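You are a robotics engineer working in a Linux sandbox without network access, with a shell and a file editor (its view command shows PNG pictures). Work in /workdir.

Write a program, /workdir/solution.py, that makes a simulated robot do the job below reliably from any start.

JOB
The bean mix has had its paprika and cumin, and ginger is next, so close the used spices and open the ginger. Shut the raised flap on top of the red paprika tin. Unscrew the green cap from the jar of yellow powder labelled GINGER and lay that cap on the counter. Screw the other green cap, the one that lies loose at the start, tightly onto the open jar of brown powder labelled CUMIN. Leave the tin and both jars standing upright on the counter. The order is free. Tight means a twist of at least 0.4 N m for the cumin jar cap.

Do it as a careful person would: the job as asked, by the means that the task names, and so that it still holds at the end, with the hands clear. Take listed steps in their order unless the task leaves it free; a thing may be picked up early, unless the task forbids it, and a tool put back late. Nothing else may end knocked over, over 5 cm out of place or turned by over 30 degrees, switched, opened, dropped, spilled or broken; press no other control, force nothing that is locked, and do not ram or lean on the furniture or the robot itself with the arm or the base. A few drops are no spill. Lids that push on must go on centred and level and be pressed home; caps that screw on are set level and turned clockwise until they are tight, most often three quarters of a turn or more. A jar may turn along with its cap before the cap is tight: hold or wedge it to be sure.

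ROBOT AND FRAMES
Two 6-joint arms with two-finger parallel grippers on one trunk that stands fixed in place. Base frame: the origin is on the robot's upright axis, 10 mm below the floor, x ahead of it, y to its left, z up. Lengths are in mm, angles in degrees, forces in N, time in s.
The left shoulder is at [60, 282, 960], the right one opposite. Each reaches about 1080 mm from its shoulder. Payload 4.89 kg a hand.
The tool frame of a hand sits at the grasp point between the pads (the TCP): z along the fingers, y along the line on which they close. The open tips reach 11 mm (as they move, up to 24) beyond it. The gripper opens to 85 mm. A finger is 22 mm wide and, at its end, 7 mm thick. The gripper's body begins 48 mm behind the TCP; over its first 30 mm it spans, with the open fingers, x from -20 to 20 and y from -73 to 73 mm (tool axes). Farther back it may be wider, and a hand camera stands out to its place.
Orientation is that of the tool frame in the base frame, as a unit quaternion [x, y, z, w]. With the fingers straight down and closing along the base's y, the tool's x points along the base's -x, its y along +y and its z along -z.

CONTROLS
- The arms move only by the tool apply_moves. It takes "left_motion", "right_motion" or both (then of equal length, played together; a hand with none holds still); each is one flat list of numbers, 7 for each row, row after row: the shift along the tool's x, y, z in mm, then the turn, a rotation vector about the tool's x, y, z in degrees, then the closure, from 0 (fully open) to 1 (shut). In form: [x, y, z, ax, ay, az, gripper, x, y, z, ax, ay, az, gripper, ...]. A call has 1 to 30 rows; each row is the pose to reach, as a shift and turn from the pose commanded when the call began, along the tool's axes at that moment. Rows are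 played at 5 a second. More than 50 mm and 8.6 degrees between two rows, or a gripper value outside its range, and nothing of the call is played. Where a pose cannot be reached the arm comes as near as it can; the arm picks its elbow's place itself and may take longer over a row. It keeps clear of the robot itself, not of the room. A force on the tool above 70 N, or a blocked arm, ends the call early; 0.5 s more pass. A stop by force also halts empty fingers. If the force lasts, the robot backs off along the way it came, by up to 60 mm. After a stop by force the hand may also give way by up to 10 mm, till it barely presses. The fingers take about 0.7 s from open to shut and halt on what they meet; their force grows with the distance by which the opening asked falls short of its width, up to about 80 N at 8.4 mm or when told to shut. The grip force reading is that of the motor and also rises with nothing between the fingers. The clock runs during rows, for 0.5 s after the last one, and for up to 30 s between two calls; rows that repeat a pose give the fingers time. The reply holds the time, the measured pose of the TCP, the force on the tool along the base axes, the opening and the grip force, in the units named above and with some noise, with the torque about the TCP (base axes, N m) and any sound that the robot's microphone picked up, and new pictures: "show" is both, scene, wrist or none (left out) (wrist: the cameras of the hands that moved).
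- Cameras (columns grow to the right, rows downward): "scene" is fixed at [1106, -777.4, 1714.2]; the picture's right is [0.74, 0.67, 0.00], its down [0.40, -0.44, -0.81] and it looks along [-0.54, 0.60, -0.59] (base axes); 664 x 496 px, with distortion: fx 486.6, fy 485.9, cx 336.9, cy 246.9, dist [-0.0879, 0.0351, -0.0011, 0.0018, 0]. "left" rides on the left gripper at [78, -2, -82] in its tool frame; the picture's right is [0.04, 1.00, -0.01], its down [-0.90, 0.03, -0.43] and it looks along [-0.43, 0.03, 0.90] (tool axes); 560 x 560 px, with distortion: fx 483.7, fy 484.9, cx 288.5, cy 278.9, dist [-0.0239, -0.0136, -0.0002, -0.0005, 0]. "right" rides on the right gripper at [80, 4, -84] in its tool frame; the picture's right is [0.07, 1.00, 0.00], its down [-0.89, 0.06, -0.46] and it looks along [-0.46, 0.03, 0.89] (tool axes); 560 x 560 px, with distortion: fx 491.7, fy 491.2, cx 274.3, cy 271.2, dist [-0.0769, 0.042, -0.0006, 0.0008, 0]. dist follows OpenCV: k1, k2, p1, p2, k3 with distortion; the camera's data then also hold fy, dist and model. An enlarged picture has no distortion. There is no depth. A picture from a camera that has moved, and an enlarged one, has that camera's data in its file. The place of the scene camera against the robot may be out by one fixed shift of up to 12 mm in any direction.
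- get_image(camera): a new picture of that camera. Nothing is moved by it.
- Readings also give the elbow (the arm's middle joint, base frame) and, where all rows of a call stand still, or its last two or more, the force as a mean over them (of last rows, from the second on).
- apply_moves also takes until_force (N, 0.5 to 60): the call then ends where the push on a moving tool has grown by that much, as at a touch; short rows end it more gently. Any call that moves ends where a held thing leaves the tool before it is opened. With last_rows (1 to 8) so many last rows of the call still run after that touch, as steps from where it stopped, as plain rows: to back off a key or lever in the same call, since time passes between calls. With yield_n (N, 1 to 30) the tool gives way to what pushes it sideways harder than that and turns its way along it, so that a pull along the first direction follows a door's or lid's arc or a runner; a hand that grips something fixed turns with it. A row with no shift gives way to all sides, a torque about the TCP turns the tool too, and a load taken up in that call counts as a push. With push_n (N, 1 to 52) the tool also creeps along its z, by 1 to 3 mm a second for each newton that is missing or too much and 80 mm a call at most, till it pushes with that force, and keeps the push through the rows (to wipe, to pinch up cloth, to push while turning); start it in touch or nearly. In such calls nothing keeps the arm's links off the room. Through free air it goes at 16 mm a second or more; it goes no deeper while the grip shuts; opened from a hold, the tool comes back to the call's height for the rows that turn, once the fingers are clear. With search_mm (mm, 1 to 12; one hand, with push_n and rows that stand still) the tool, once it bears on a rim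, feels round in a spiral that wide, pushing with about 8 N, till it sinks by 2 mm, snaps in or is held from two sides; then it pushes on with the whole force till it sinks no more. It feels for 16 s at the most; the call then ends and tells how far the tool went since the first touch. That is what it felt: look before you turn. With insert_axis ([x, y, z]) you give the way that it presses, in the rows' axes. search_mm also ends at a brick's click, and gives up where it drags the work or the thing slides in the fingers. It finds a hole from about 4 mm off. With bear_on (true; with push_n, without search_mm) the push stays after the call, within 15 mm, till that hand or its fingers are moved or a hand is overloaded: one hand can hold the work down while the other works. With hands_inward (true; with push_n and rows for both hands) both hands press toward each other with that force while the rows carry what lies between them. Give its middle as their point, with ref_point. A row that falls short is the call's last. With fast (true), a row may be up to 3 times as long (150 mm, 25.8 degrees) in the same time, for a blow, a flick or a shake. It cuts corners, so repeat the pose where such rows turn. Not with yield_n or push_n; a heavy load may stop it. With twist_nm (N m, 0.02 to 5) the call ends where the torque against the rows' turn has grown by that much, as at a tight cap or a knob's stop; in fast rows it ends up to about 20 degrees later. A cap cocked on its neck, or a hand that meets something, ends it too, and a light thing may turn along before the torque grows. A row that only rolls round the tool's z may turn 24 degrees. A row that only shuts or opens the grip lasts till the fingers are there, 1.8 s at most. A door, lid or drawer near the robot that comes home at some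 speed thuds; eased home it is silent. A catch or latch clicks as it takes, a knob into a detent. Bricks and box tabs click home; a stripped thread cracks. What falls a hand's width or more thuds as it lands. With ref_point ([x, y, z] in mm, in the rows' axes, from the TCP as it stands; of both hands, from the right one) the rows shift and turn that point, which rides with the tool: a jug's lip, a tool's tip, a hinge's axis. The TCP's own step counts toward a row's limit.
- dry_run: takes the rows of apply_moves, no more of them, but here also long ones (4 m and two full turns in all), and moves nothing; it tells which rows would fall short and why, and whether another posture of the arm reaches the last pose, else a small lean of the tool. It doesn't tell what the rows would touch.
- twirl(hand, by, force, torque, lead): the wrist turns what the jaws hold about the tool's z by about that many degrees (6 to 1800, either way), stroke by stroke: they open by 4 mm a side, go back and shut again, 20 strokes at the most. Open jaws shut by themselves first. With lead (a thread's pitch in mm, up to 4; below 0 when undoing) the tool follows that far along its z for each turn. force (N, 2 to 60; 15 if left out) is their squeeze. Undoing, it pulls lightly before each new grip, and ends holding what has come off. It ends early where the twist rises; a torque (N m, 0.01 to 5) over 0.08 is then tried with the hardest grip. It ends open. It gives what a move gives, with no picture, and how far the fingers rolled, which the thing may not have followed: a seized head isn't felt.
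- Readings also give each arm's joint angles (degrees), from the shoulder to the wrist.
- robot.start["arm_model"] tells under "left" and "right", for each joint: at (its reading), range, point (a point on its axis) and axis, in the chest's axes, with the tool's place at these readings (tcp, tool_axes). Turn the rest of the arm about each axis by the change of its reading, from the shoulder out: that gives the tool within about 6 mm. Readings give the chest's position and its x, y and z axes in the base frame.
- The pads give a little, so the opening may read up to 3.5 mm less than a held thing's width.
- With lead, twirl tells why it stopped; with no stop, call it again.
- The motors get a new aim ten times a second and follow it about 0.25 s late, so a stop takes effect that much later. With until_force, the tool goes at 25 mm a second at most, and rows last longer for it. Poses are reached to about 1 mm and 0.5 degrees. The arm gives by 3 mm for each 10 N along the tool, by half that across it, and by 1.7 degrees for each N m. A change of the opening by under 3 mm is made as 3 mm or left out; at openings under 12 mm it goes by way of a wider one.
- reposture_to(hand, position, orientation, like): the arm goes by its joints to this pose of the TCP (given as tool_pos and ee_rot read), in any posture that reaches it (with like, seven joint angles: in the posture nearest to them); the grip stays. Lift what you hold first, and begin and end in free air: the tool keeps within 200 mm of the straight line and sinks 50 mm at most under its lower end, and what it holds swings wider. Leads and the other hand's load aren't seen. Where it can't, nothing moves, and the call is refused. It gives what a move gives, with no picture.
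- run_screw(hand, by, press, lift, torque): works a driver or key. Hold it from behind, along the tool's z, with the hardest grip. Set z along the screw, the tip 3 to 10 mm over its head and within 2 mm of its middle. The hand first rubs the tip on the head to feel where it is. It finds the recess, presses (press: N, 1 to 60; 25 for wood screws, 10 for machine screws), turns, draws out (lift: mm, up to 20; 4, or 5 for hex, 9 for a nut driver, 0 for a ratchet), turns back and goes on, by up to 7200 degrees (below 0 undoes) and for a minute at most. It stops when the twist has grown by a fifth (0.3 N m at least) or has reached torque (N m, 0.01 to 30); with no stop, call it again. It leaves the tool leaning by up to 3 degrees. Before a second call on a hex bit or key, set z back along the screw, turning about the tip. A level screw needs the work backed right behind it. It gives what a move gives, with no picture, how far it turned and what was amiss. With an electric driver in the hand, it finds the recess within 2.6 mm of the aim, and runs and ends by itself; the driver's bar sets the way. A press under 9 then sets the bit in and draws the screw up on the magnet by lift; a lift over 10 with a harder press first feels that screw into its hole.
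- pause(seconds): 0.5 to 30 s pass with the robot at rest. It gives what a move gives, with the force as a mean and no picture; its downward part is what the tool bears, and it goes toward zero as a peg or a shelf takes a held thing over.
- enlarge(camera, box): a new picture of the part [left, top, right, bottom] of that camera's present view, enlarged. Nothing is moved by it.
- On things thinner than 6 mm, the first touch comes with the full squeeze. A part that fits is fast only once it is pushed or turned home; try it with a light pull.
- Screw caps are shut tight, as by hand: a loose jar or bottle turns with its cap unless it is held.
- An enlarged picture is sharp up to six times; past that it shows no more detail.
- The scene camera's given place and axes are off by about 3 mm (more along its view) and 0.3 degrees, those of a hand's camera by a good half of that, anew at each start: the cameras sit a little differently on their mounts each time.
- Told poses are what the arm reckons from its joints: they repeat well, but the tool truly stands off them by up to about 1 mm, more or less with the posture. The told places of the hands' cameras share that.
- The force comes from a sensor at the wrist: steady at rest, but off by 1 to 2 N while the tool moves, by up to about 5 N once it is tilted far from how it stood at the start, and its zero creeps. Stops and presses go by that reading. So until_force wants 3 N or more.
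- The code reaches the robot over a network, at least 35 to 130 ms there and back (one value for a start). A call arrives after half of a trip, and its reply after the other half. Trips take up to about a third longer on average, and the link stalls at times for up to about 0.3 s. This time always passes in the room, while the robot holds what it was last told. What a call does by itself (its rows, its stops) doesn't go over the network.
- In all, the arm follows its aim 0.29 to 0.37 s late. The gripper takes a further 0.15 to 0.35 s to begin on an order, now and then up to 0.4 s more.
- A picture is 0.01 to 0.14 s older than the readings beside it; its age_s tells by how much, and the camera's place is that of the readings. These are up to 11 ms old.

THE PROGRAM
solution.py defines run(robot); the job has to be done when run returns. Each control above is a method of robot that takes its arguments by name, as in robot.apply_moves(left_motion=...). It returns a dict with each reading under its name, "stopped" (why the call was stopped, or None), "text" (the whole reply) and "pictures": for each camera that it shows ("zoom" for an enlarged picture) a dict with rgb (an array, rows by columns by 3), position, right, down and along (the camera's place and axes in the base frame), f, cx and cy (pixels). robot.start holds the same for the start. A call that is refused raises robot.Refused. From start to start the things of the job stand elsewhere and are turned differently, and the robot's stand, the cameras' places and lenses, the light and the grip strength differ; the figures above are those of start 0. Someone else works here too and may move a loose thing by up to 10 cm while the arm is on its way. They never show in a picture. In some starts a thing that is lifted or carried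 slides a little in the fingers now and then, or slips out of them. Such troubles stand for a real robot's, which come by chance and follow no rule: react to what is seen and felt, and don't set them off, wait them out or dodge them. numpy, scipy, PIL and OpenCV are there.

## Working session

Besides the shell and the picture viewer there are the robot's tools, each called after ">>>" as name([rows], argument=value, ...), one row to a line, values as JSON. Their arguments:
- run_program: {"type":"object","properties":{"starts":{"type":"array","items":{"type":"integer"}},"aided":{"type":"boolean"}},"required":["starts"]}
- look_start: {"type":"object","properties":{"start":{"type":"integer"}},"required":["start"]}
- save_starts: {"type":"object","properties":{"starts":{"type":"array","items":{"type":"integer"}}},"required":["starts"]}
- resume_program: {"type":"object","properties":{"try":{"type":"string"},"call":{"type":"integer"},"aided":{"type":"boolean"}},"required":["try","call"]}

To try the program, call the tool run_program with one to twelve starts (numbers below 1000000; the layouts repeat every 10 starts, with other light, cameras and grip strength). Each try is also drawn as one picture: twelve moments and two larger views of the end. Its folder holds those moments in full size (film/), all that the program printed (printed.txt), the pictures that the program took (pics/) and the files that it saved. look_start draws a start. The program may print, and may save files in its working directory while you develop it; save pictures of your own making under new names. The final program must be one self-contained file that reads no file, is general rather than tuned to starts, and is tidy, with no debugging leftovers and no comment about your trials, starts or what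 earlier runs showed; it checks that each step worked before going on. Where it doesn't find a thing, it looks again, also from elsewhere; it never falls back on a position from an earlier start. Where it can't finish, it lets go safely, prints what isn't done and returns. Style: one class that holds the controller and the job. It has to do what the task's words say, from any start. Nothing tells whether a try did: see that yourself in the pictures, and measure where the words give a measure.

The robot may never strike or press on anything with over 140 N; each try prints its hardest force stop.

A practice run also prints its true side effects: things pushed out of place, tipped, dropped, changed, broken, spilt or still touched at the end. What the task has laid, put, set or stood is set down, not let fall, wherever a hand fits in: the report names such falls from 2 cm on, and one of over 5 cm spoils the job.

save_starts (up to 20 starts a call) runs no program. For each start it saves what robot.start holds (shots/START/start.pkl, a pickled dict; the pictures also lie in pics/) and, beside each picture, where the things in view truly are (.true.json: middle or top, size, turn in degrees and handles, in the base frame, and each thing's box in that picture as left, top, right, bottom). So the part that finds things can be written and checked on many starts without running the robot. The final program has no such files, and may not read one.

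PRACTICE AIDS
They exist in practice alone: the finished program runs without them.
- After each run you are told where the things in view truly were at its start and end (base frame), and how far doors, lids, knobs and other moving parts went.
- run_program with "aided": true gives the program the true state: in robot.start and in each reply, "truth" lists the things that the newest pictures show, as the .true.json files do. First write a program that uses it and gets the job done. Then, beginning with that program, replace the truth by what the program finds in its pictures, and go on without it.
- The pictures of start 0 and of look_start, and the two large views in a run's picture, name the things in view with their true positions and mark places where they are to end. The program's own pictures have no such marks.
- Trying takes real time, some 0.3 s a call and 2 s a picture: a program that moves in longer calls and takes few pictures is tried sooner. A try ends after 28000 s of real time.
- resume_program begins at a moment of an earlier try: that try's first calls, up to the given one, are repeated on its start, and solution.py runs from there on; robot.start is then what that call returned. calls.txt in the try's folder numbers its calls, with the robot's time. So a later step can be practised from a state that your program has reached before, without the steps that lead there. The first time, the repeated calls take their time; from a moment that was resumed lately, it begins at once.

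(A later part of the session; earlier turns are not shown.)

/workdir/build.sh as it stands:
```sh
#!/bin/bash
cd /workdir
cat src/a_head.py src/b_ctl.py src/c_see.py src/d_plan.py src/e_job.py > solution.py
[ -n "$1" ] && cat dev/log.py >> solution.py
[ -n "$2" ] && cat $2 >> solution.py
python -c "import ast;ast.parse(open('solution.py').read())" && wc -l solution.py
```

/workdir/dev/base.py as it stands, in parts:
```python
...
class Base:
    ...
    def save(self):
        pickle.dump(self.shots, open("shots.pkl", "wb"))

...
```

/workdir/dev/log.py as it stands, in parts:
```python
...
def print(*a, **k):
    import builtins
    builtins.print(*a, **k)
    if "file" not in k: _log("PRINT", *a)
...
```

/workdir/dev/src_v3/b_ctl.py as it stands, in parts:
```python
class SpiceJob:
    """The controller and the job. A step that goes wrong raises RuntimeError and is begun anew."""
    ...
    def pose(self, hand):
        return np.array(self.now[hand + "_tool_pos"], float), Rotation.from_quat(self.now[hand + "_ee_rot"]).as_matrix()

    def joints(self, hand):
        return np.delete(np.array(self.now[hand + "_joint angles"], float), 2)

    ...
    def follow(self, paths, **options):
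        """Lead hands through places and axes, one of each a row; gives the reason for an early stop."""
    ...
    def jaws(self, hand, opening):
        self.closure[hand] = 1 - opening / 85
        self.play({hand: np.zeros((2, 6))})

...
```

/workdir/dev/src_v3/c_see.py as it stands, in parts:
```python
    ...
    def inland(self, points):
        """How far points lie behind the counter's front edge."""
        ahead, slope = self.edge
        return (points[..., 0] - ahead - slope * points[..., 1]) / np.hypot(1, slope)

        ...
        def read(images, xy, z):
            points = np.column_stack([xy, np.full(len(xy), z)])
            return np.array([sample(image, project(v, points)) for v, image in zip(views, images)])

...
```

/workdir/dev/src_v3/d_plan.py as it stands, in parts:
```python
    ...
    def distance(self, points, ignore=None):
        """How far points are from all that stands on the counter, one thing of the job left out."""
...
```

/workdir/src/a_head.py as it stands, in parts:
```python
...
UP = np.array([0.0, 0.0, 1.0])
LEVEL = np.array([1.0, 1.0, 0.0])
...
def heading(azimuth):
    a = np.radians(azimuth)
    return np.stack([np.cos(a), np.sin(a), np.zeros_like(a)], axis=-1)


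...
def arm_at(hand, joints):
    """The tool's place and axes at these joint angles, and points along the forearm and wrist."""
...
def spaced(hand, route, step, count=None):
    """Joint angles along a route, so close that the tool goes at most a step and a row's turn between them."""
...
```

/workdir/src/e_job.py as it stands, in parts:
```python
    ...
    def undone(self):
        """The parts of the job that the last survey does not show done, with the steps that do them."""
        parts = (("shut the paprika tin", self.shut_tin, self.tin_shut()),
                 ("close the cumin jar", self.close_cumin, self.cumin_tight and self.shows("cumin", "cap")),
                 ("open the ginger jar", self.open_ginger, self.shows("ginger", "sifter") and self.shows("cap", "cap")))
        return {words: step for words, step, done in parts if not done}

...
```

>>> run_program(starts=[59,60,61,62,63,64,65,66,67,68,20419,583212])

```text
start 59: the program ran to its end; ended at 454 s after 259 calls; force stops 0; side effects: none; picture: runs/017_start59/film.png
truly, at the start (base frame, mm): paprika tin sift flap middle [857.0, -269.0, 1002.0], turned to 72.3 degrees (shut 0.0, open 105.0); ginger jar middle [821.0, -165.0, 952.0], turned 124.0 degrees; cumin jar middle [899.0, -78.0, 952.0], turned 36.0 degrees; ginger jar cap middle [821.0, -165.0, 998.0], turned 124.0 degrees; paprika tin pour flap middle [875.0, -289.0, 988.0], turned to -0.0 degrees (shut 0.0, open 105.0)
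truly, at the end (base frame, mm): paprika tin sift flap middle [850.0, -263.0, 988.0], turned to -0.0 degrees (shut 0.0, open 105.0); ginger jar middle [821.0, -165.0, 952.0], turned 125.0 degrees; cumin jar middle [808.0, 51.0, 952.0], turned 71.0 degrees
truly, parts that move: paprika tin sift flap turns from 0 (shut) to 105 (open) degrees: 72.3 at the start, -0 to 73.8 on the way, -0 at the end; paprika tin pour flap turns from 0 (shut) to 105 (open) degrees: -0 at the start, -0 to -0 on the way, -0 at the end; garlic grinder collar turns from 0 (shut) to 360 (open) degrees: -0 at the start, -0 to -0 on the way, -0 at the end; top drawer slides from 0 (shut) to 475 (open) mm: 0 at the start, 0 to 0 on the way, 0 at the end; second drawer slides from 0 (shut) to 475 (open) mm: 0 at the start, 0 to 0 on the way, 0 at the end; crockery cupboard drawer slides from 0 (shut) to 475 (open) mm: 0 at the start, 0 to 0 on the way, 0 at the end
The cumin's cap is tight at 0.66 N m.
All done.

start 60: the program ran to its end; ended at 523 s after 307 calls; force stops 0; side effects: none; picture: runs/017_start60/film.png
truly, at the start (base frame, mm): paprika tin sift flap middle [861.0, -205.0, 1010.0], turned to 101.7 degrees (shut 0.0, open 105.0); ginger jar middle [749.0, 74.0, 960.0], turned -167.0 degrees; cumin jar middle [902.0, 216.0, 960.0], turned 154.0 degrees; ginger jar cap middle [749.0, 74.0, 1006.0], turned -167.0 degrees
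truly, at the end (base frame, mm): paprika tin sift flap middle [870.0, -194.0, 996.0], turned to -0.0 degrees (shut 0.0, open 105.0); ginger jar middle [749.0, 74.0, 960.0], turned -167.0 degrees; cumin jar middle [752.0, 335.0, 960.0], turned 162.0 degrees; cumin jar cap middle [752.0, 335.0, 1006.0], turned 26.0 degrees
truly, parts that move: paprika tin sift flap turns from 0 (shut) to 105 (open) degrees: 101.7 at the start, -0 to 103.9 on the way, -0 at the end; paprika tin pour flap turns from 0 (shut) to 105 (open) degrees: -0 at the start, -0 to -0 on the way, -0 at the end; garlic grinder collar turns from 0 (shut) to 360 (open) degrees: -0 at the start, -0 to -0 on the way, -0 at the end; pantry cupboard drawer slides from 0 (shut) to 475 (open) mm: 0 at the start, 0 to 0 on the way, 0 at the end; top drawer slides from 0 (shut) to 475 (open) mm: 0 at the start, 0 to 0 on the way, 0 at the end; second drawer slides from 0 (shut) to 475 (open) mm: 0 at the start, 0 to 0 on the way, 0 at the end
The cumin's cap is tight at 0.85 N m.
All done.

start 61: the program ran to its end; ended at 442 s after 255 calls; force stops 0; side effects: none; picture: runs/017_start61/film.png
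truly, at the start (base frame, mm): paprika tin sift flap middle [857.0, -268.0, 996.0], turned to 91.6 degrees (shut 0.0, open 105.0); ginger jar middle [852.0, -110.0, 945.0], turned 2.0 degrees; cumin jar middle [809.0, 21.0, 945.0], turned -175.0 degrees
truly, at the end (base frame, mm): paprika tin sift flap middle [845.0, -260.0, 981.0], turned to -0.0 degrees (shut 0.0, open 105.0); ginger jar middle [852.0, -113.0, 945.0], turned 0.0 degrees; cumin jar middle [810.0, 19.0, 945.0], turned -175.0 degrees
truly, parts that move: paprika tin sift flap turns from 0 (shut) to 105 (open) degrees: 91.6 at the start, -0 to 93.9 on the way, -0 at the end; paprika tin pour flap turns from 0 (shut) to 105 (open) degrees: -0 at the start, -0 to -0 on the way, -0 at the end; garlic grinder collar turns from 0 (shut) to 360 (open) degrees: -0 at the start, -0 to -0 on the way, -0 at the end; top drawer slides from 0 (shut) to 475 (open) mm: 0 at the start, 0 to 0 on the way, 0 at the end; pantry cupboard drawer slides from 0 (shut) to 475 (open) mm: 0 at the start, 0 to 0 on the way, 0 at the end
The cumin's cap is tight at 0.74 N m.
All done.

start 62: the program ran to its end; ended at 448 s after 259 calls; force stops 0; side effects: none; picture: runs/017_start62/film.png
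truly, at the start (base frame, mm): paprika tin sift flap middle [840.0, -279.0, 1004.0], turned to 83.8 degrees (shut 0.0, open 105.0); ginger jar middle [727.0, -74.0, 953.0], turned -94.0 degrees; cumin jar middle [869.0, -30.0, 953.0], turned 59.0 degrees; ginger jar cap middle [727.0, -74.0, 999.0], turned -94.0 degrees; cumin jar cap middle [823.0, 152.0, 911.0], turned -94.0 degrees; paprika tin pour flap middle [859.0, -294.0, 990.0], turned to -0.0 degrees (shut 0.0, open 105.0); paprika tin middle [844.0, -282.0, 945.0], turned -39.0 degrees
truly, at the end (base frame, mm): paprika tin sift flap middle [831.0, -272.0, 990.0], turned to -0.0 degrees (shut 0.0, open 105.0); ginger jar middle [727.0, -76.0, 953.0], turned -94.0 degrees; cumin jar middle [778.0, 48.0, 953.0], turned 93.0 degrees
truly, parts that move: paprika tin sift flap turns from 0 (shut) to 105 (open) degrees: 83.8 at the start, -0 to 85.4 on the way, -0 at the end; paprika tin pour flap turns from 0 (shut) to 105 (open) degrees: -0 at the start, -0 to -0 on the way, -0 at the end; garlic grinder collar turns from 0 (shut) to 360 (open) degrees: -0 at the start, -0 to -0 on the way, -0 at the end; top drawer slides from 0 (shut) to 475 (open) mm: 0 at the start, 0 to 0 on the way, 0 at the end; second drawer slides from 0 (shut) to 475 (open) mm: 0 at the start, 0 to 0 on the way, 0 at the end; pantry cupboard drawer slides from 0 (shut) to 475 (open) mm: 0 at the start, 0 to 0 on the way, 0 at the end
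The cumin's cap is tight at 0.67 N m.
All done.

start 63: the program ran to its end; ended at 447 s after 264 calls; force stops 0; side effects: none; picture: runs/017_start63/film.png
truly, at the start (base frame, mm): paprika tin sift flap middle [881.0, -290.0, 996.0], turned to 98.6 degrees (shut 0.0, open 105.0); ginger jar middle [867.0, -121.0, 945.0], turned -48.0 degrees; cumin jar middle [781.0, -52.0, 945.0], turned 74.0 degrees
truly, at the end (base frame, mm): paprika tin sift flap middle [889.0, -277.0, 981.0], turned to -0.0 degrees (shut 0.0, open 105.0); ginger jar middle [837.0, -121.0, 945.0], turned -48.0 degrees; cumin jar middle [801.0, 18.0, 945.0], turned 74.0 degrees
truly, parts that move: paprika tin sift flap turns from 0 (shut) to 105 (open) degrees: 98.6 at the start, -0 to 100 on the way, -0 at the end; paprika tin pour flap turns from 0 (shut) to 105 (open) degrees: -0 at the start, -0 to -0 on the way, -0 at the end; garlic grinder collar turns from 0 (shut) to 360 (open) degrees: -0 at the start, -0 to -0 on the way, -0 at the end; black pepper grinder collar turns from 0 (shut) to 360 (open) degrees: -0 at the start, -0 to -0 on the way, -0 at the end; top drawer slides from 0 (shut) to 475 (open) mm: 0 at the start, 0 to 0 on the way, 0 at the end; second drawer slides from 0 (shut) to 475 (open) mm: 0 at the start, 0 to 0 on the way, 0 at the end; pantry cupboard drawer slides from 0 (shut) to 475 (open) mm: 0 at the start, 0 to 0 on the way, 0 at the end
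The cumin's cap is tight at 0.87 N m.
All done.

start 64: the program ran to its end; ended at 452 s after 265 calls; force stops 0; side effects: none; picture: runs/017_start64/film.png
truly, at the start (base frame, mm): paprika tin sift flap middle [857.0, -271.0, 1010.0], turned to 102.5 degrees (shut 0.0, open 105.0); ginger jar middle [897.0, -87.0, 960.0], turned -91.0 degrees; cumin jar middle [807.0, 99.0, 960.0], turned 4.0 degrees; paprika tin pour flap middle [861.0, -290.0, 996.0], turned to -0.0 degrees (shut 0.0, open 105.0); paprika tin middle [857.0, -271.0, 952.0], turned -78.0 degrees
truly, at the end (base frame, mm): paprika tin sift flap middle [853.0, -253.0, 996.0], turned to -0.0 degrees (shut 0.0, open 105.0); ginger jar middle [818.0, -88.0, 960.0], turned -91.0 degrees; cumin jar middle [807.0, 59.0, 960.0], turned 2.0 degrees
truly, parts that move: paprika tin sift flap turns from 0 (shut) to 105 (open) degrees: 102.5 at the start, -0 to 104.4 on the way, -0 at the end; paprika tin pour flap turns from 0 (shut) to 105 (open) degrees: -0 at the start, -0 to -0 on the way, -0 at the end; garlic grinder collar turns from 0 (shut) to 360 (open) degrees: 0 at the start, 0 to 0 on the way, 0 at the end; black pepper grinder collar turns from 0 (shut) to 360 (open) degrees: 0 at the start, 0 to 0 on the way, 0 at the end; top drawer slides from 0 (shut) to 475 (open) mm: 0 at the start, 0 to 0 on the way, 0 at the end; second drawer slides from 0 (shut) to 475 (open) mm: 0 at the start, 0 to 0 on the way, 0 at the end; pantry cupboard drawer slides from 0 (shut) to 475 (open) mm: 0 at the start, 0 to 0 on the way, 0 at the end; third drawer slides from 0 (shut) to 475 (open) mm: 0 at the start, 0 to 0 on the way, 0 at the end
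The cumin's cap is tight at 0.88 N m.
All done.

start 65: the program ran to its end; ended at 466 s after 265 calls; force stops 0; side effects: none; picture: runs/017_start65/film.png
truly, at the start (base frame, mm): paprika tin sift flap middle [920.0, -138.0, 1002.0], turned to 70.0 degrees (shut 0.0, open 105.0); ginger jar middle [960.0, 11.0, 951.0], turned 11.0 degrees; cumin jar middle [939.0, 92.0, 951.0], turned 49.0 degrees
truly, at the end (base frame, mm): paprika tin sift flap middle [913.0, -133.0, 988.0], turned to -0.0 degrees (shut 0.0, open 105.0); ginger jar middle [801.0, 30.0, 951.0], turned 12.0 degrees; cumin jar middle [841.0, 129.0, 951.0], turned 47.0 degrees
truly, parts that move: paprika tin sift flap turns from 0 (shut) to 105 (open) degrees: 70 at the start, -0 to 72 on the way, -0 at the end; paprika tin pour flap turns from 0 (shut) to 105 (open) degrees: -0 at the start, -0 to -0 on the way, -0 at the end; garlic grinder collar turns from 0 (shut) to 360 (open) degrees: -0 at the start, -0 to -0 on the way, -0 at the end; top drawer slides from 0 (shut) to 475 (open) mm: 0 at the start, 0 to 0 on the way, 0 at the end; second drawer slides from 0 (shut) to 475 (open) mm: 0 at the start, 0 to 0 on the way, 0 at the end
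The cumin's cap is tight at 0.84 N m.
All done.

start 66: the program ran to its end; ended at 477 s after 259 calls; force stops 0; side effects: none; picture: runs/017_start66/film.png
truly, at the start (base frame, mm): paprika tin sift flap middle [924.0, -123.0, 994.0], turned to 96.3 degrees (shut 0.0, open 105.0); ginger jar middle [796.0, -29.0, 943.0], turned 79.0 degrees; cumin jar middle [914.0, 119.0, 943.0], turned -148.0 degrees; cumin jar cap middle [845.0, 298.0, 901.0], turned -86.0 degrees; ginger jar cap middle [796.0, -29.0, 989.0], turned 79.0 degrees
truly, at the end (base frame, mm): paprika tin sift flap middle [924.0, -110.0, 979.0], turned to -0.0 degrees (shut 0.0, open 105.0); ginger jar middle [796.0, -29.0, 943.0], turned 79.0 degrees; cumin jar middle [845.0, 126.0, 943.0], turned -149.0 degrees
truly, parts that move: paprika tin sift flap turns from 0 (shut) to 105 (open) degrees: 96.3 at the start, -0 to 96.4 on the way, -0 at the end; paprika tin pour flap turns from 0 (shut) to 105 (open) degrees: -0 at the start, -0 to -0 on the way, -0 at the end; garlic grinder collar turns from 0 (shut) to 360 (open) degrees: -0 at the start, -0 to -0 on the way, -0 at the end; black pepper grinder collar turns from 0 (shut) to 360 (open) degrees: 0 at the start, 0 to 0 on the way, 0 at the end; top drawer slides from 0 (shut) to 475 (open) mm: 0 at the start, 0 to 0 on the way, 0 at the end; second drawer slides from 0 (shut) to 475 (open) mm: 0 at the start, 0 to 0 on the way, 0 at the end
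The cumin's cap is tight at 0.68 N m.
All done.

start 67: the program ran to its end; ended at 651 s after 376 calls; force stops 0; side effects: none; picture: runs/017_start67/film.png
truly, at the start (base frame, mm): paprika tin sift flap middle [926.0, -239.0, 998.0], turned to 78.2 degrees (shut 0.0, open 105.0); ginger jar middle [865.0, -110.0, 948.0], turned 31.0 degrees; cumin jar middle [954.0, 136.0, 948.0], turned -7.0 degrees; can of kidney beans middle [842.0, 41.0, 952.0], turned 50.0 degrees
truly, at the end (base frame, mm): paprika tin sift flap middle [918.0, -234.0, 984.0], turned to -0.0 degrees (shut 0.0, open 105.0); ginger jar middle [844.0, -130.0, 948.0], turned 24.0 degrees; cumin jar middle [823.0, 274.0, 948.0], turned -10.0 degrees; cumin jar cap middle [823.0, 274.0, 994.0], turned 9.0 degrees
truly, parts that move: paprika tin sift flap turns from 0 (shut) to 105 (open) degrees: 78.2 at the start, -0 to 79.9 on the way, -0 at the end; paprika tin pour flap turns from 0 (shut) to 105 (open) degrees: -0 at the start, -0 to -0 on the way, -0 at the end; garlic grinder collar turns from 0 (shut) to 360 (open) degrees: -0 at the start, -0 to -0 on the way, -0 at the end; top drawer slides from 0 (shut) to 475 (open) mm: 0 at the start, 0 to 0 on the way, 0 at the end; pantry cupboard drawer slides from 0 (shut) to 475 (open) mm: 0 at the start, 0 to 0 on the way, 0 at the end
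The cumin's cap is tight at 0.65 N m.
All done.

start 68: the program ran to its end; ended at 438 s after 255 calls; force stops 0; side effects: none; picture: runs/017_start68/film.png
truly, at the start (base frame, mm): paprika tin sift flap middle [919.0, -234.0, 998.0], turned to 99.4 degrees (shut 0.0, open 105.0); ginger jar middle [843.0, -142.0, 947.0], turned -40.0 degrees; cumin jar middle [805.0, 111.0, 947.0], turned -154.0 degrees; lid middle [821.0, -427.0, 1178.0], turned -80.0 degrees; olive oil bottle middle [821.0, -427.0, 1040.0], turned -80.0 degrees; cumin jar cap middle [876.0, 185.0, 904.0], turned -91.0 degrees; ginger jar cap middle [843.0, -142.0, 993.0], turned -40.0 degrees
truly, at the end (base frame, mm): paprika tin sift flap middle [912.0, -220.0, 983.0], turned to -0.0 degrees (shut 0.0, open 105.0); ginger jar middle [843.0, -142.0, 947.0], turned -39.0 degrees; cumin jar middle [805.0, 111.0, 947.0], turned -154.0 degrees; lid middle [821.0, -427.0, 1178.0], turned -80.0 degrees; olive oil bottle middle [821.0, -427.0, 1040.0], turned -80.0 degrees
truly, parts that move: paprika tin sift flap turns from 0 (shut) to 105 (open) degrees: 99.4 at the start, -0 to 102 on the way, -0 at the end; paprika tin pour flap turns from 0 (shut) to 105 (open) degrees: -0 at the start, -0 to -0 on the way, -0 at the end; garlic grinder collar turns from 0 (shut) to 360 (open) degrees: -0 at the start, -0 to -0 on the way, -0 at the end; top drawer slides from 0 (shut) to 475 (open) mm: 0 at the start, 0 to 0 on the way, 0 at the end; second drawer slides from 0 (shut) to 475 (open) mm: 0 at the start, 0 to 0 on the way, 0 at the end; black pepper grinder collar turns from 0 (shut) to 360 (open) degrees: -0 at the start, -0 to -0 on the way, -0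 at the end; pantry cupboard drawer slides from 0 (shut) to 475 (open) mm: 0 at the start, 0 to 0 on the way, 0 at the end
The cumin's cap is tight at 0.86 N m.
All done.

start 20419: the program ran to its end; ended at 460 s after 263 calls; force stops 0; side effects: none; picture: runs/017_start20419/film.png
truly, at the start (base frame, mm): paprika tin sift flap middle [857.0, -269.0, 1002.0], turned to 72.3 degrees (shut 0.0, open 105.0); ginger jar middle [821.0, -165.0, 952.0], turned 125.0 degrees; cumin jar middle [899.0, -78.0, 952.0], turned 37.0 degrees; ginger jar cap middle [821.0, -165.0, 998.0], turned 125.0 degrees; paprika tin pour flap middle [875.0, -289.0, 988.0], turned to -0.0 degrees (shut 0.0, open 105.0); paprika tin middle [862.0, -275.0, 944.0], turned -48.0 degrees
truly, at the end (base frame, mm): paprika tin sift flap middle [850.0, -262.0, 988.0], turned to -0.0 degrees (shut 0.0, open 105.0); ginger jar middle [821.0, -165.0, 952.0], turned 125.0 degrees; cumin jar middle [800.0, 22.0, 952.0], turned 71.0 degrees
truly, parts that move: paprika tin sift flap turns from 0 (shut) to 105 (open) degrees: 72.3 at the start, -0 to 73.8 on the way, -0 at the end; paprika tin pour flap turns from 0 (shut) to 105 (open) degrees: -0 at the start, -0 to -0 on the way, -0 at the end; garlic grinder collar turns from 0 (shut) to 360 (open) degrees: -0 at the start, -0 to -0 on the way, -0 at the end; top drawer slides from 0 (shut) to 475 (open) mm: 0 at the start, 0 to 0 on the way, 0 at the end; second drawer slides from 0 (shut) to 475 (open) mm: 0 at the start, 0 to 0 on the way, 0 at the end
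The cumin's cap is tight at 0.84 N m.
All done.

start 583212: the program ran to its end; ended at 467 s after 261 calls; force stops 0; side effects: none; picture: runs/017_start583212/film.png
truly, at the start (base frame, mm): paprika tin sift flap middle [840.0, -279.0, 1004.0], turned to 83.8 degrees (shut 0.0, open 105.0); ginger jar middle [727.0, -74.0, 953.0], turned -94.0 degrees; cumin jar middle [869.0, -30.0, 953.0], turned 59.0 degrees; ginger jar cap middle [727.0, -74.0, 999.0], turned -94.0 degrees; paprika tin pour flap middle [859.0, -294.0, 990.0], turned to -0.0 degrees (shut 0.0, open 105.0); paprika tin middle [844.0, -282.0, 945.0], turned -39.0 degrees; cumin jar cap middle [823.0, 152.0, 911.0], turned -94.0 degrees
truly, at the end (base frame, mm): paprika tin sift flap middle [829.0, -271.0, 990.0], turned to -0.0 degrees (shut 0.0, open 105.0); ginger jar middle [727.0, -75.0, 953.0], turned -94.0 degrees; cumin jar middle [778.0, 49.0, 953.0], turned 88.0 degrees
truly, parts that move: paprika tin sift flap turns from 0 (shut) to 105 (open) degrees: 83.8 at the start, -0 to 83.8 on the way, -0 at the end; paprika tin pour flap turns from 0 (shut) to 105 (open) degrees: -0 at the start, -0 to -0 on the way, -0 at the end; garlic grinder collar turns from 0 (shut) to 360 (open) degrees: -0 at the start, -0 to -0 on the way, -0 at the end; top drawer slides from 0 (shut) to 475 (open) mm: 0 at the start, 0 to 0 on the way, 0 at the end; second drawer slides from 0 (shut) to 475 (open) mm: 0 at the start, 0 to 0 on the way, 0 at the end; pantry cupboard drawer slides from 0 (shut) to 475 (open) mm: 0 at the start, 0 to 0 on the way, 0 at the end
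The cumin's cap is tight at 0.69 N m.
All done.
```

```bash
cd /workdir && rm -rf dev/src_v4 && cp -r src dev/src_v4 && cp solution.py dev/sol_v4.py && ls runs/017_start67 runs/017_start67/film && python -c "
from PIL import Image;import glob
for f in sorted(glob.glob('runs/017_start67/film/*.png'))[-3:]+['runs/017_start67/film.png']: print(f,Image.open(f).size)"; head -c 900 runs/017_start67/calls.txt; echo; grep -il -E "thud|crack" runs/017_*/calls.txt runs/017_*/printed.txt
```

```text
runs/017_start67:
calls.txt
film
film.png
pics
printed.txt
solution.py

runs/017_start67/film:
00_0s.png
01_25s.png
02_56s.png
03_90s.png
04_113s.png
05_154s.png
06_197s.png
07_257s.png
08_318s.png
09_417s.png
10_522s.png
11_651s.png
runs/017_start67/film/09_417s.png (640, 400)
runs/017_start67/film/10_522s.png (640, 400)
runs/017_start67/film/11_651s.png (640, 400)
runs/017_start67/film.png (1280, 1000)
1 2.1 s apply_moves
2 2.2 s get_image
3 2.3 s get_image
4 4.7 s apply_moves
5 4.7 s get_image
6 4.8 s get_image
7 7.2 s apply_moves
8 7.2 s get_image
9 7.3 s get_image
10 9.5 s apply_moves
11 9.6 s get_image
12 9.7 s get_image
13 11.9 s apply_moves
14 11.9 s get_image
15 12.0 s get_image
16 14.0 s apply_moves
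17 14.1 s get_image
18 14.2 s get_image
19 19.7 s apply_moves
20 20.7 s apply_moves
21 20.7 s get_image
22 20.8 s get_image
23 23.6 s apply_moves
24 23.6 s get_image
25 23.7 s get_image
26 25.5 s apply_moves
27 25.5 s get_image
28 25.6 s get_image
29 27.4 s apply_moves
30 27.4 s get_image
31 27.6 s get_image
32 33.1 s apply_moves
33 35.0 s apply_moves
34 44.9 s apply_moves
35 50.5 s apply_moves
36 51.5 s apply_moves
37 51.5 s get_image
38 54.5 s apply_moves
39 56.1 s apply_moves
40 59.2 s apply_moves
41 61.0 s apply_moves
42 63.1 s apply_moves
43 64.7 s apply_moves
44 67.1 s apply_m
```

View /workdir/runs/017_start67/film.png

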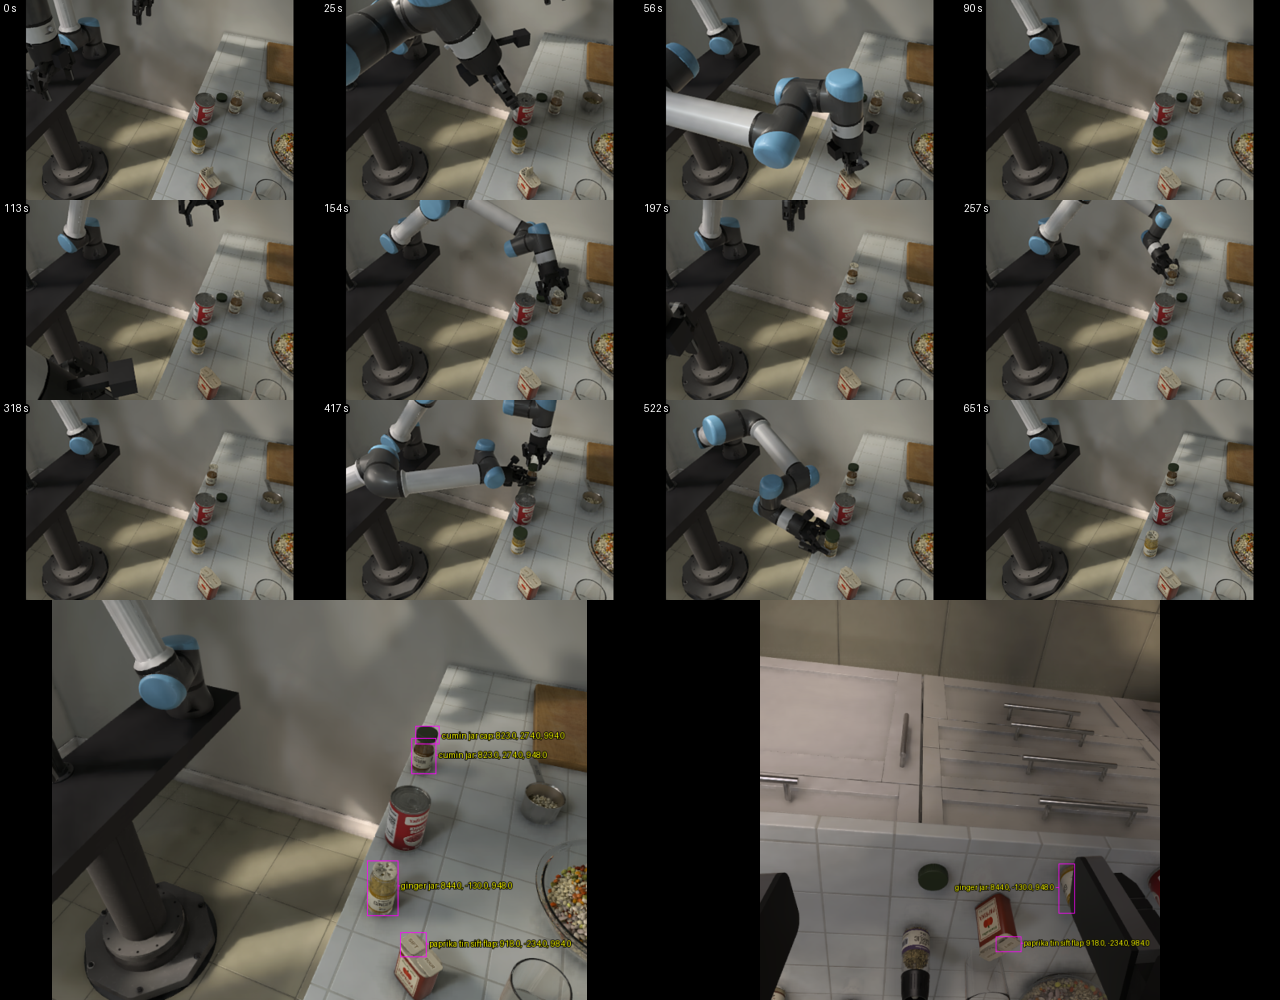

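```bash
cd /workdir && cat > dev/ends.py <<'EOF'
import sys,glob,re
from PIL import Image,ImageDraw
runs=sys.argv[2:]
S=400;cols=2
im=Image.new('RGB',(cols*2*S,((len(runs)+cols-1)//cols)*300))
for i,r in enumerate(runs):
    fs=sorted(glob.glob(r+'/pics/*.png'),key=lambda f:int(re.search(r'(\d+)_[a-z]+\.png',f).group(1)))[-20:]
    for k,f in enumerate((fs[0],fs[3])):
        p=Image.open(f).convert('RGB').rotate(180).crop((0,0,560,420)).resize((S,300))
        im.paste(p,((i%cols)*2*S+k*S,(i//cols)*300))
    ImageDraw.Draw(im).text(((i%cols)*2*S+4,(i//cols)*300+285),r[5:],fill=(255,255,0))
im.save(sys.argv[1])
EOF
python dev/ends.py dev/end_a.png runs/017_start{59,60,61,62,63,64}; python dev/ends.py dev/end_b.png runs/017_start{65,66,67,68,20419,583212}
```

```text
(no output)
```

View /workdir/dev/end_a.png

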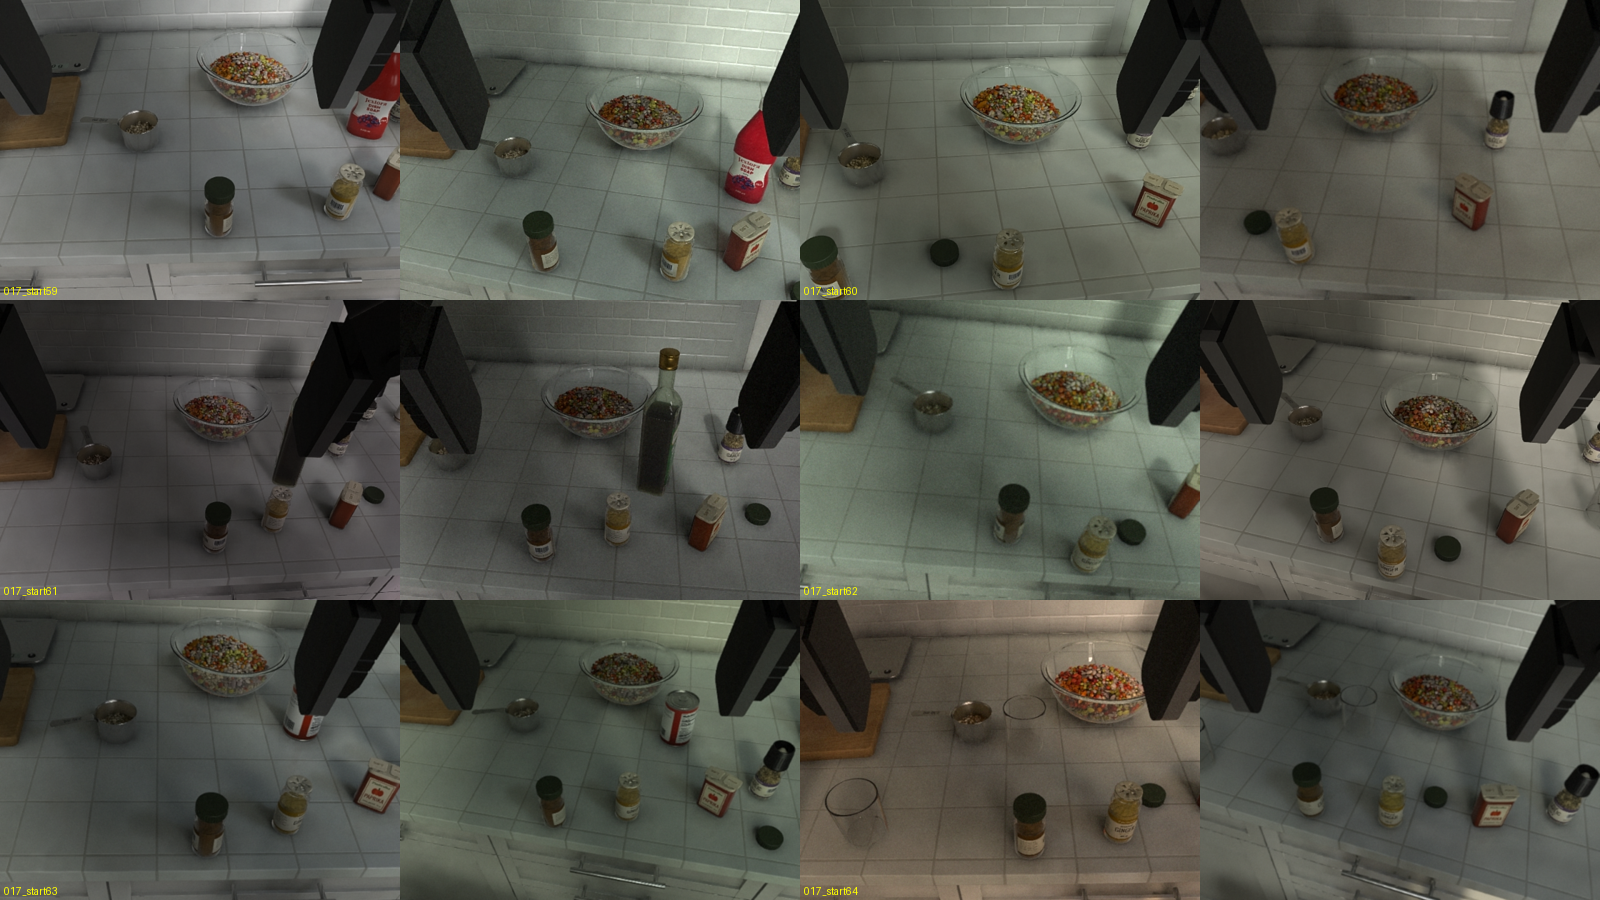

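```bash
cd /workdir && python - <<'EOF'
import glob,re
from PIL import Image,ImageDraw
im=Image.open('dev/end_b.png'); out=Image.new('RGB',(1600,1200)); out.paste(im,(0,0))
for i,s in enumerate((59,20419,67,68)):
    fs=sorted(glob.glob(f'runs/017_start{s}/pics/*.png'),key=lambda f:int(re.search(r'(\d+)_[a-z]+\.png',f).group(1)))[-20:]
    out.paste(Image.open(fs[1]).convert('RGB').rotate(180).crop((0,0,560,420)).resize((400,300)),(400*i,900))
    ImageDraw.Draw(out).text((400*i+4,1185),f'{s} right side',fill=(255,255,0))
out.save('dev/end_c.png')
EOF
```

```text
(no output)
```

View /workdir/dev/end_c.png

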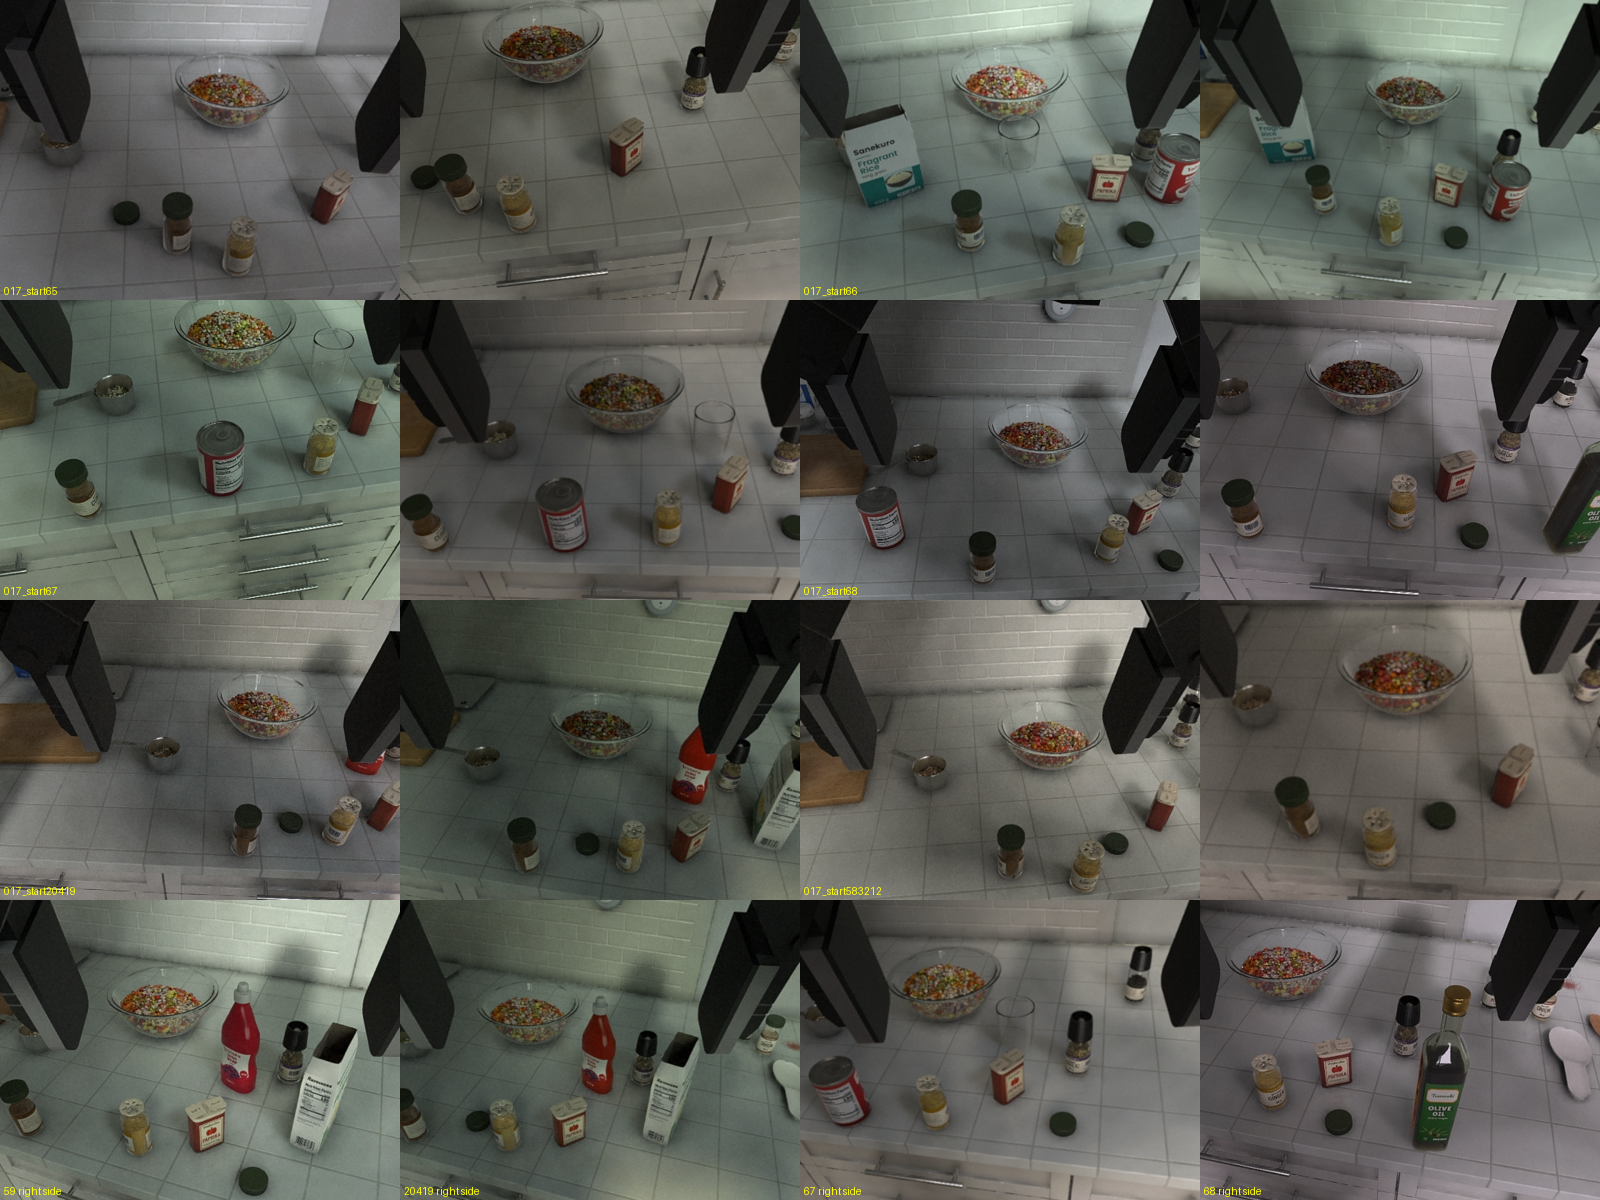

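```bash
cd /workdir
python - <<'EOF'
import glob,re,numpy as np
L={0:[(749,74),(902,216),(802,234),(860,-206)],1:[(852,-110),(809,20),(842,165),(860,-270)],2:[(727,-74),(869,-30),(823,152),(844,-282)],3:[(867,-121),(781,-52),(870,149),(880,-291)],4:[(897,-87),(807,99),(875,147),(857,-271)],5:[(960,11),(939,92),(828,273),(926,-144)],6:[(796,-29),(914,119),(845,298),(923,-125)],7:[(865,-110),(954,136),(892,192),(931,-244)],8:[(843,-142),(805,111),(876,185),(920,-236)],9:[(821,-165),(899,-78),(869,151),(862,-275)]}
n=0
for f in sorted(glob.glob('runs/0*/log.txt')):
    s=int(re.search(r'start(\d+)',f).group(1)); t=open(f).read()
    first=t.split('SURVEY')[0]
    P=[np.array(m.split()[:2],float) for m in re.findall(r'find_things.*? at \[([^\]]*)\]',first)]
    if not P: continue
    n+=1
    d=[round(float(min(np.hypot(*(p-q)) for p in P))) for q in L[s%10]]
    pr=[l[6:] for l in t.splitlines() if l.startswith('PRINT') and 'All done' not in l]
    if max(d)>6 or pr: print(f[5:-8],d,pr[:3])
print(n)
EOF
```

```text
007_start24 [1, 1, 2, 1] ['Not done: shut the paprika tin']
007_start25 [2, 3, 2, 2] ['shut_tin: the flap was not felt', 'shut_tin: the flap was not felt', 'shut_tin: the flap was not felt']
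008_start20 [0, 1, 1, 1] ['shut_tin: the flap did not go over', 'angle 104.0 moved [19.9 23.3] -0.3 [0.83, 0.45, 0.54] ']
008_start22 [1, 0, 2, 0] ['angle 84.0 moved [ 4.3 -4.1] 0.1 [0.87, 0.47, 0.0] heard: click']
008_start24 [1, 1, 2, 1] ['shut_tin: the flap did not go over', 'angle 102.0 moved [-6.2 27.2] 0.8 [0.84, 0.44, 0.36] ']
008_start26 [1, 1, 1, 2] ['angle 96.0 moved [0. 0.] 0.0 [0.0, 0.0, 0.0] heard: click']
008_start27 [1, 1, 1, 1] ['angle 80.0 moved [0. 0.] 0.0 [0.0, 0.0, 0.0] heard: click']
008_start29 [1, 2, 1, 0] ['angle 74.0 moved [12.2 -7.8] 0.9 [0.79, 0.41, 0.43] ']
009_start20 [0, 1, 1, 1] ['angle 104.0 moved [-2.2 -3.3] -1.4 [0.87, 0.56, -0.05] heard: click']
009_start24 [1, 1, 2, 1] ['angle 104.0 moved [-0.1 -1.9] -0.5 [0.91, 0.55, 0.01] heard: click']
009_start26 [1, 1, 1, 2] ['angle 96.0 moved [-2.  -1.5] 2.0 [0.99, 0.4, 0.0] heard: click']
009_start29 [1, 2, 1, 0] ['angle 74.0 moved [ 2.  -1.7] -0.9 [0.92, 0.51, 0.01] heard: click']
010_start30 [1, 1, 1, 1] ['open_ginger: the ginger is not as expected', 'open_ginger: the ginger is not as expected']
010_start32 [1, 1, 1, 1] ['close_cumin: the cap did not get tight', 'close_cumin: the cumin is not as expected', 'close_cumin: it found no way there; nothing moved']
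010_start33 [0, 1, 1, 1] ['close_cumin: an arm fell short', 'withdraw: an arm fell short']
015_start1052 [1, 1, 0, 1] ['close_cumin: the cap did not go onto the neck']
015_start39 [0, 1, 0, 1] ['close_cumin: the cumin is not as expected']
015_start49 [1, 0, 2, 1] ['close_cumin: the cumin is not as expected']
016_start55 [0, 1, 2, 1] ['close_cumin: the cap did not go onto the neck']
51
```

```bash
cd /workdir && cat > dev/x9.py <<'EOF'

# ---- experiment: wrong beliefs and a forced drop
_sv1, _swing1 = SpiceJob.survey, SpiceJob.swing
_todo = {"shut the paprika tin": ["tin"], "close the cumin jar": ["cumin", "cap"], "open the ginger jar": ["ginger"]}
_R = []; _drop = [1]
def survey(self, offset):
    _sv1(self, offset)
    if not _R: _R.append(np.random.default_rng(int(self.robot.start["pictures"]["left"]["cx"] * 1000)))
    nxt = list(self.undone())[:1]
    if nxt and _todo[nxt[0]] and _todo[nxt[0]][0] in self.things:
        name = _todo[nxt[0]].pop(0); t = self.things[name]
        for _ in range(200):
            d = heading(_R[0].uniform(0, 360)) * _R[0].uniform(15, 100)
            p = (t["top"] + d) * LEVEL + (self.counter + 4) * UP
            if self.inland(p) > 45 and self.distance(p[None], name)[0] > 60: break
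        t["top"] = t["top"] + d
        print("FAKE", name, d[:2].round())
def swing(self, routes, step=40.0):
    for hand in routes:
        if self.lifted.get(hand) == "cap" and _drop:
            _drop.pop()
            path = spaced(hand, [self.joints(hand), *routes[hand]], step)
            k = _R[0].integers(1, max(2, len(path) - 4))
            self.follow({hand: arm_at(hand, path[1:k + 1])[:2]})
            print("DROP from", round(self.pose(hand)[0][2] - 25 - self.counter))
            self.jaws(hand, 56); self.jaws(hand, 0)
            raise RuntimeError("dropped")
    _swing1(self, routes, step)
SpiceJob.survey, SpiceJob.swing = survey, swing
EOF
./build.sh dev dev/x9.py
```

```text
1344 solution.py
```

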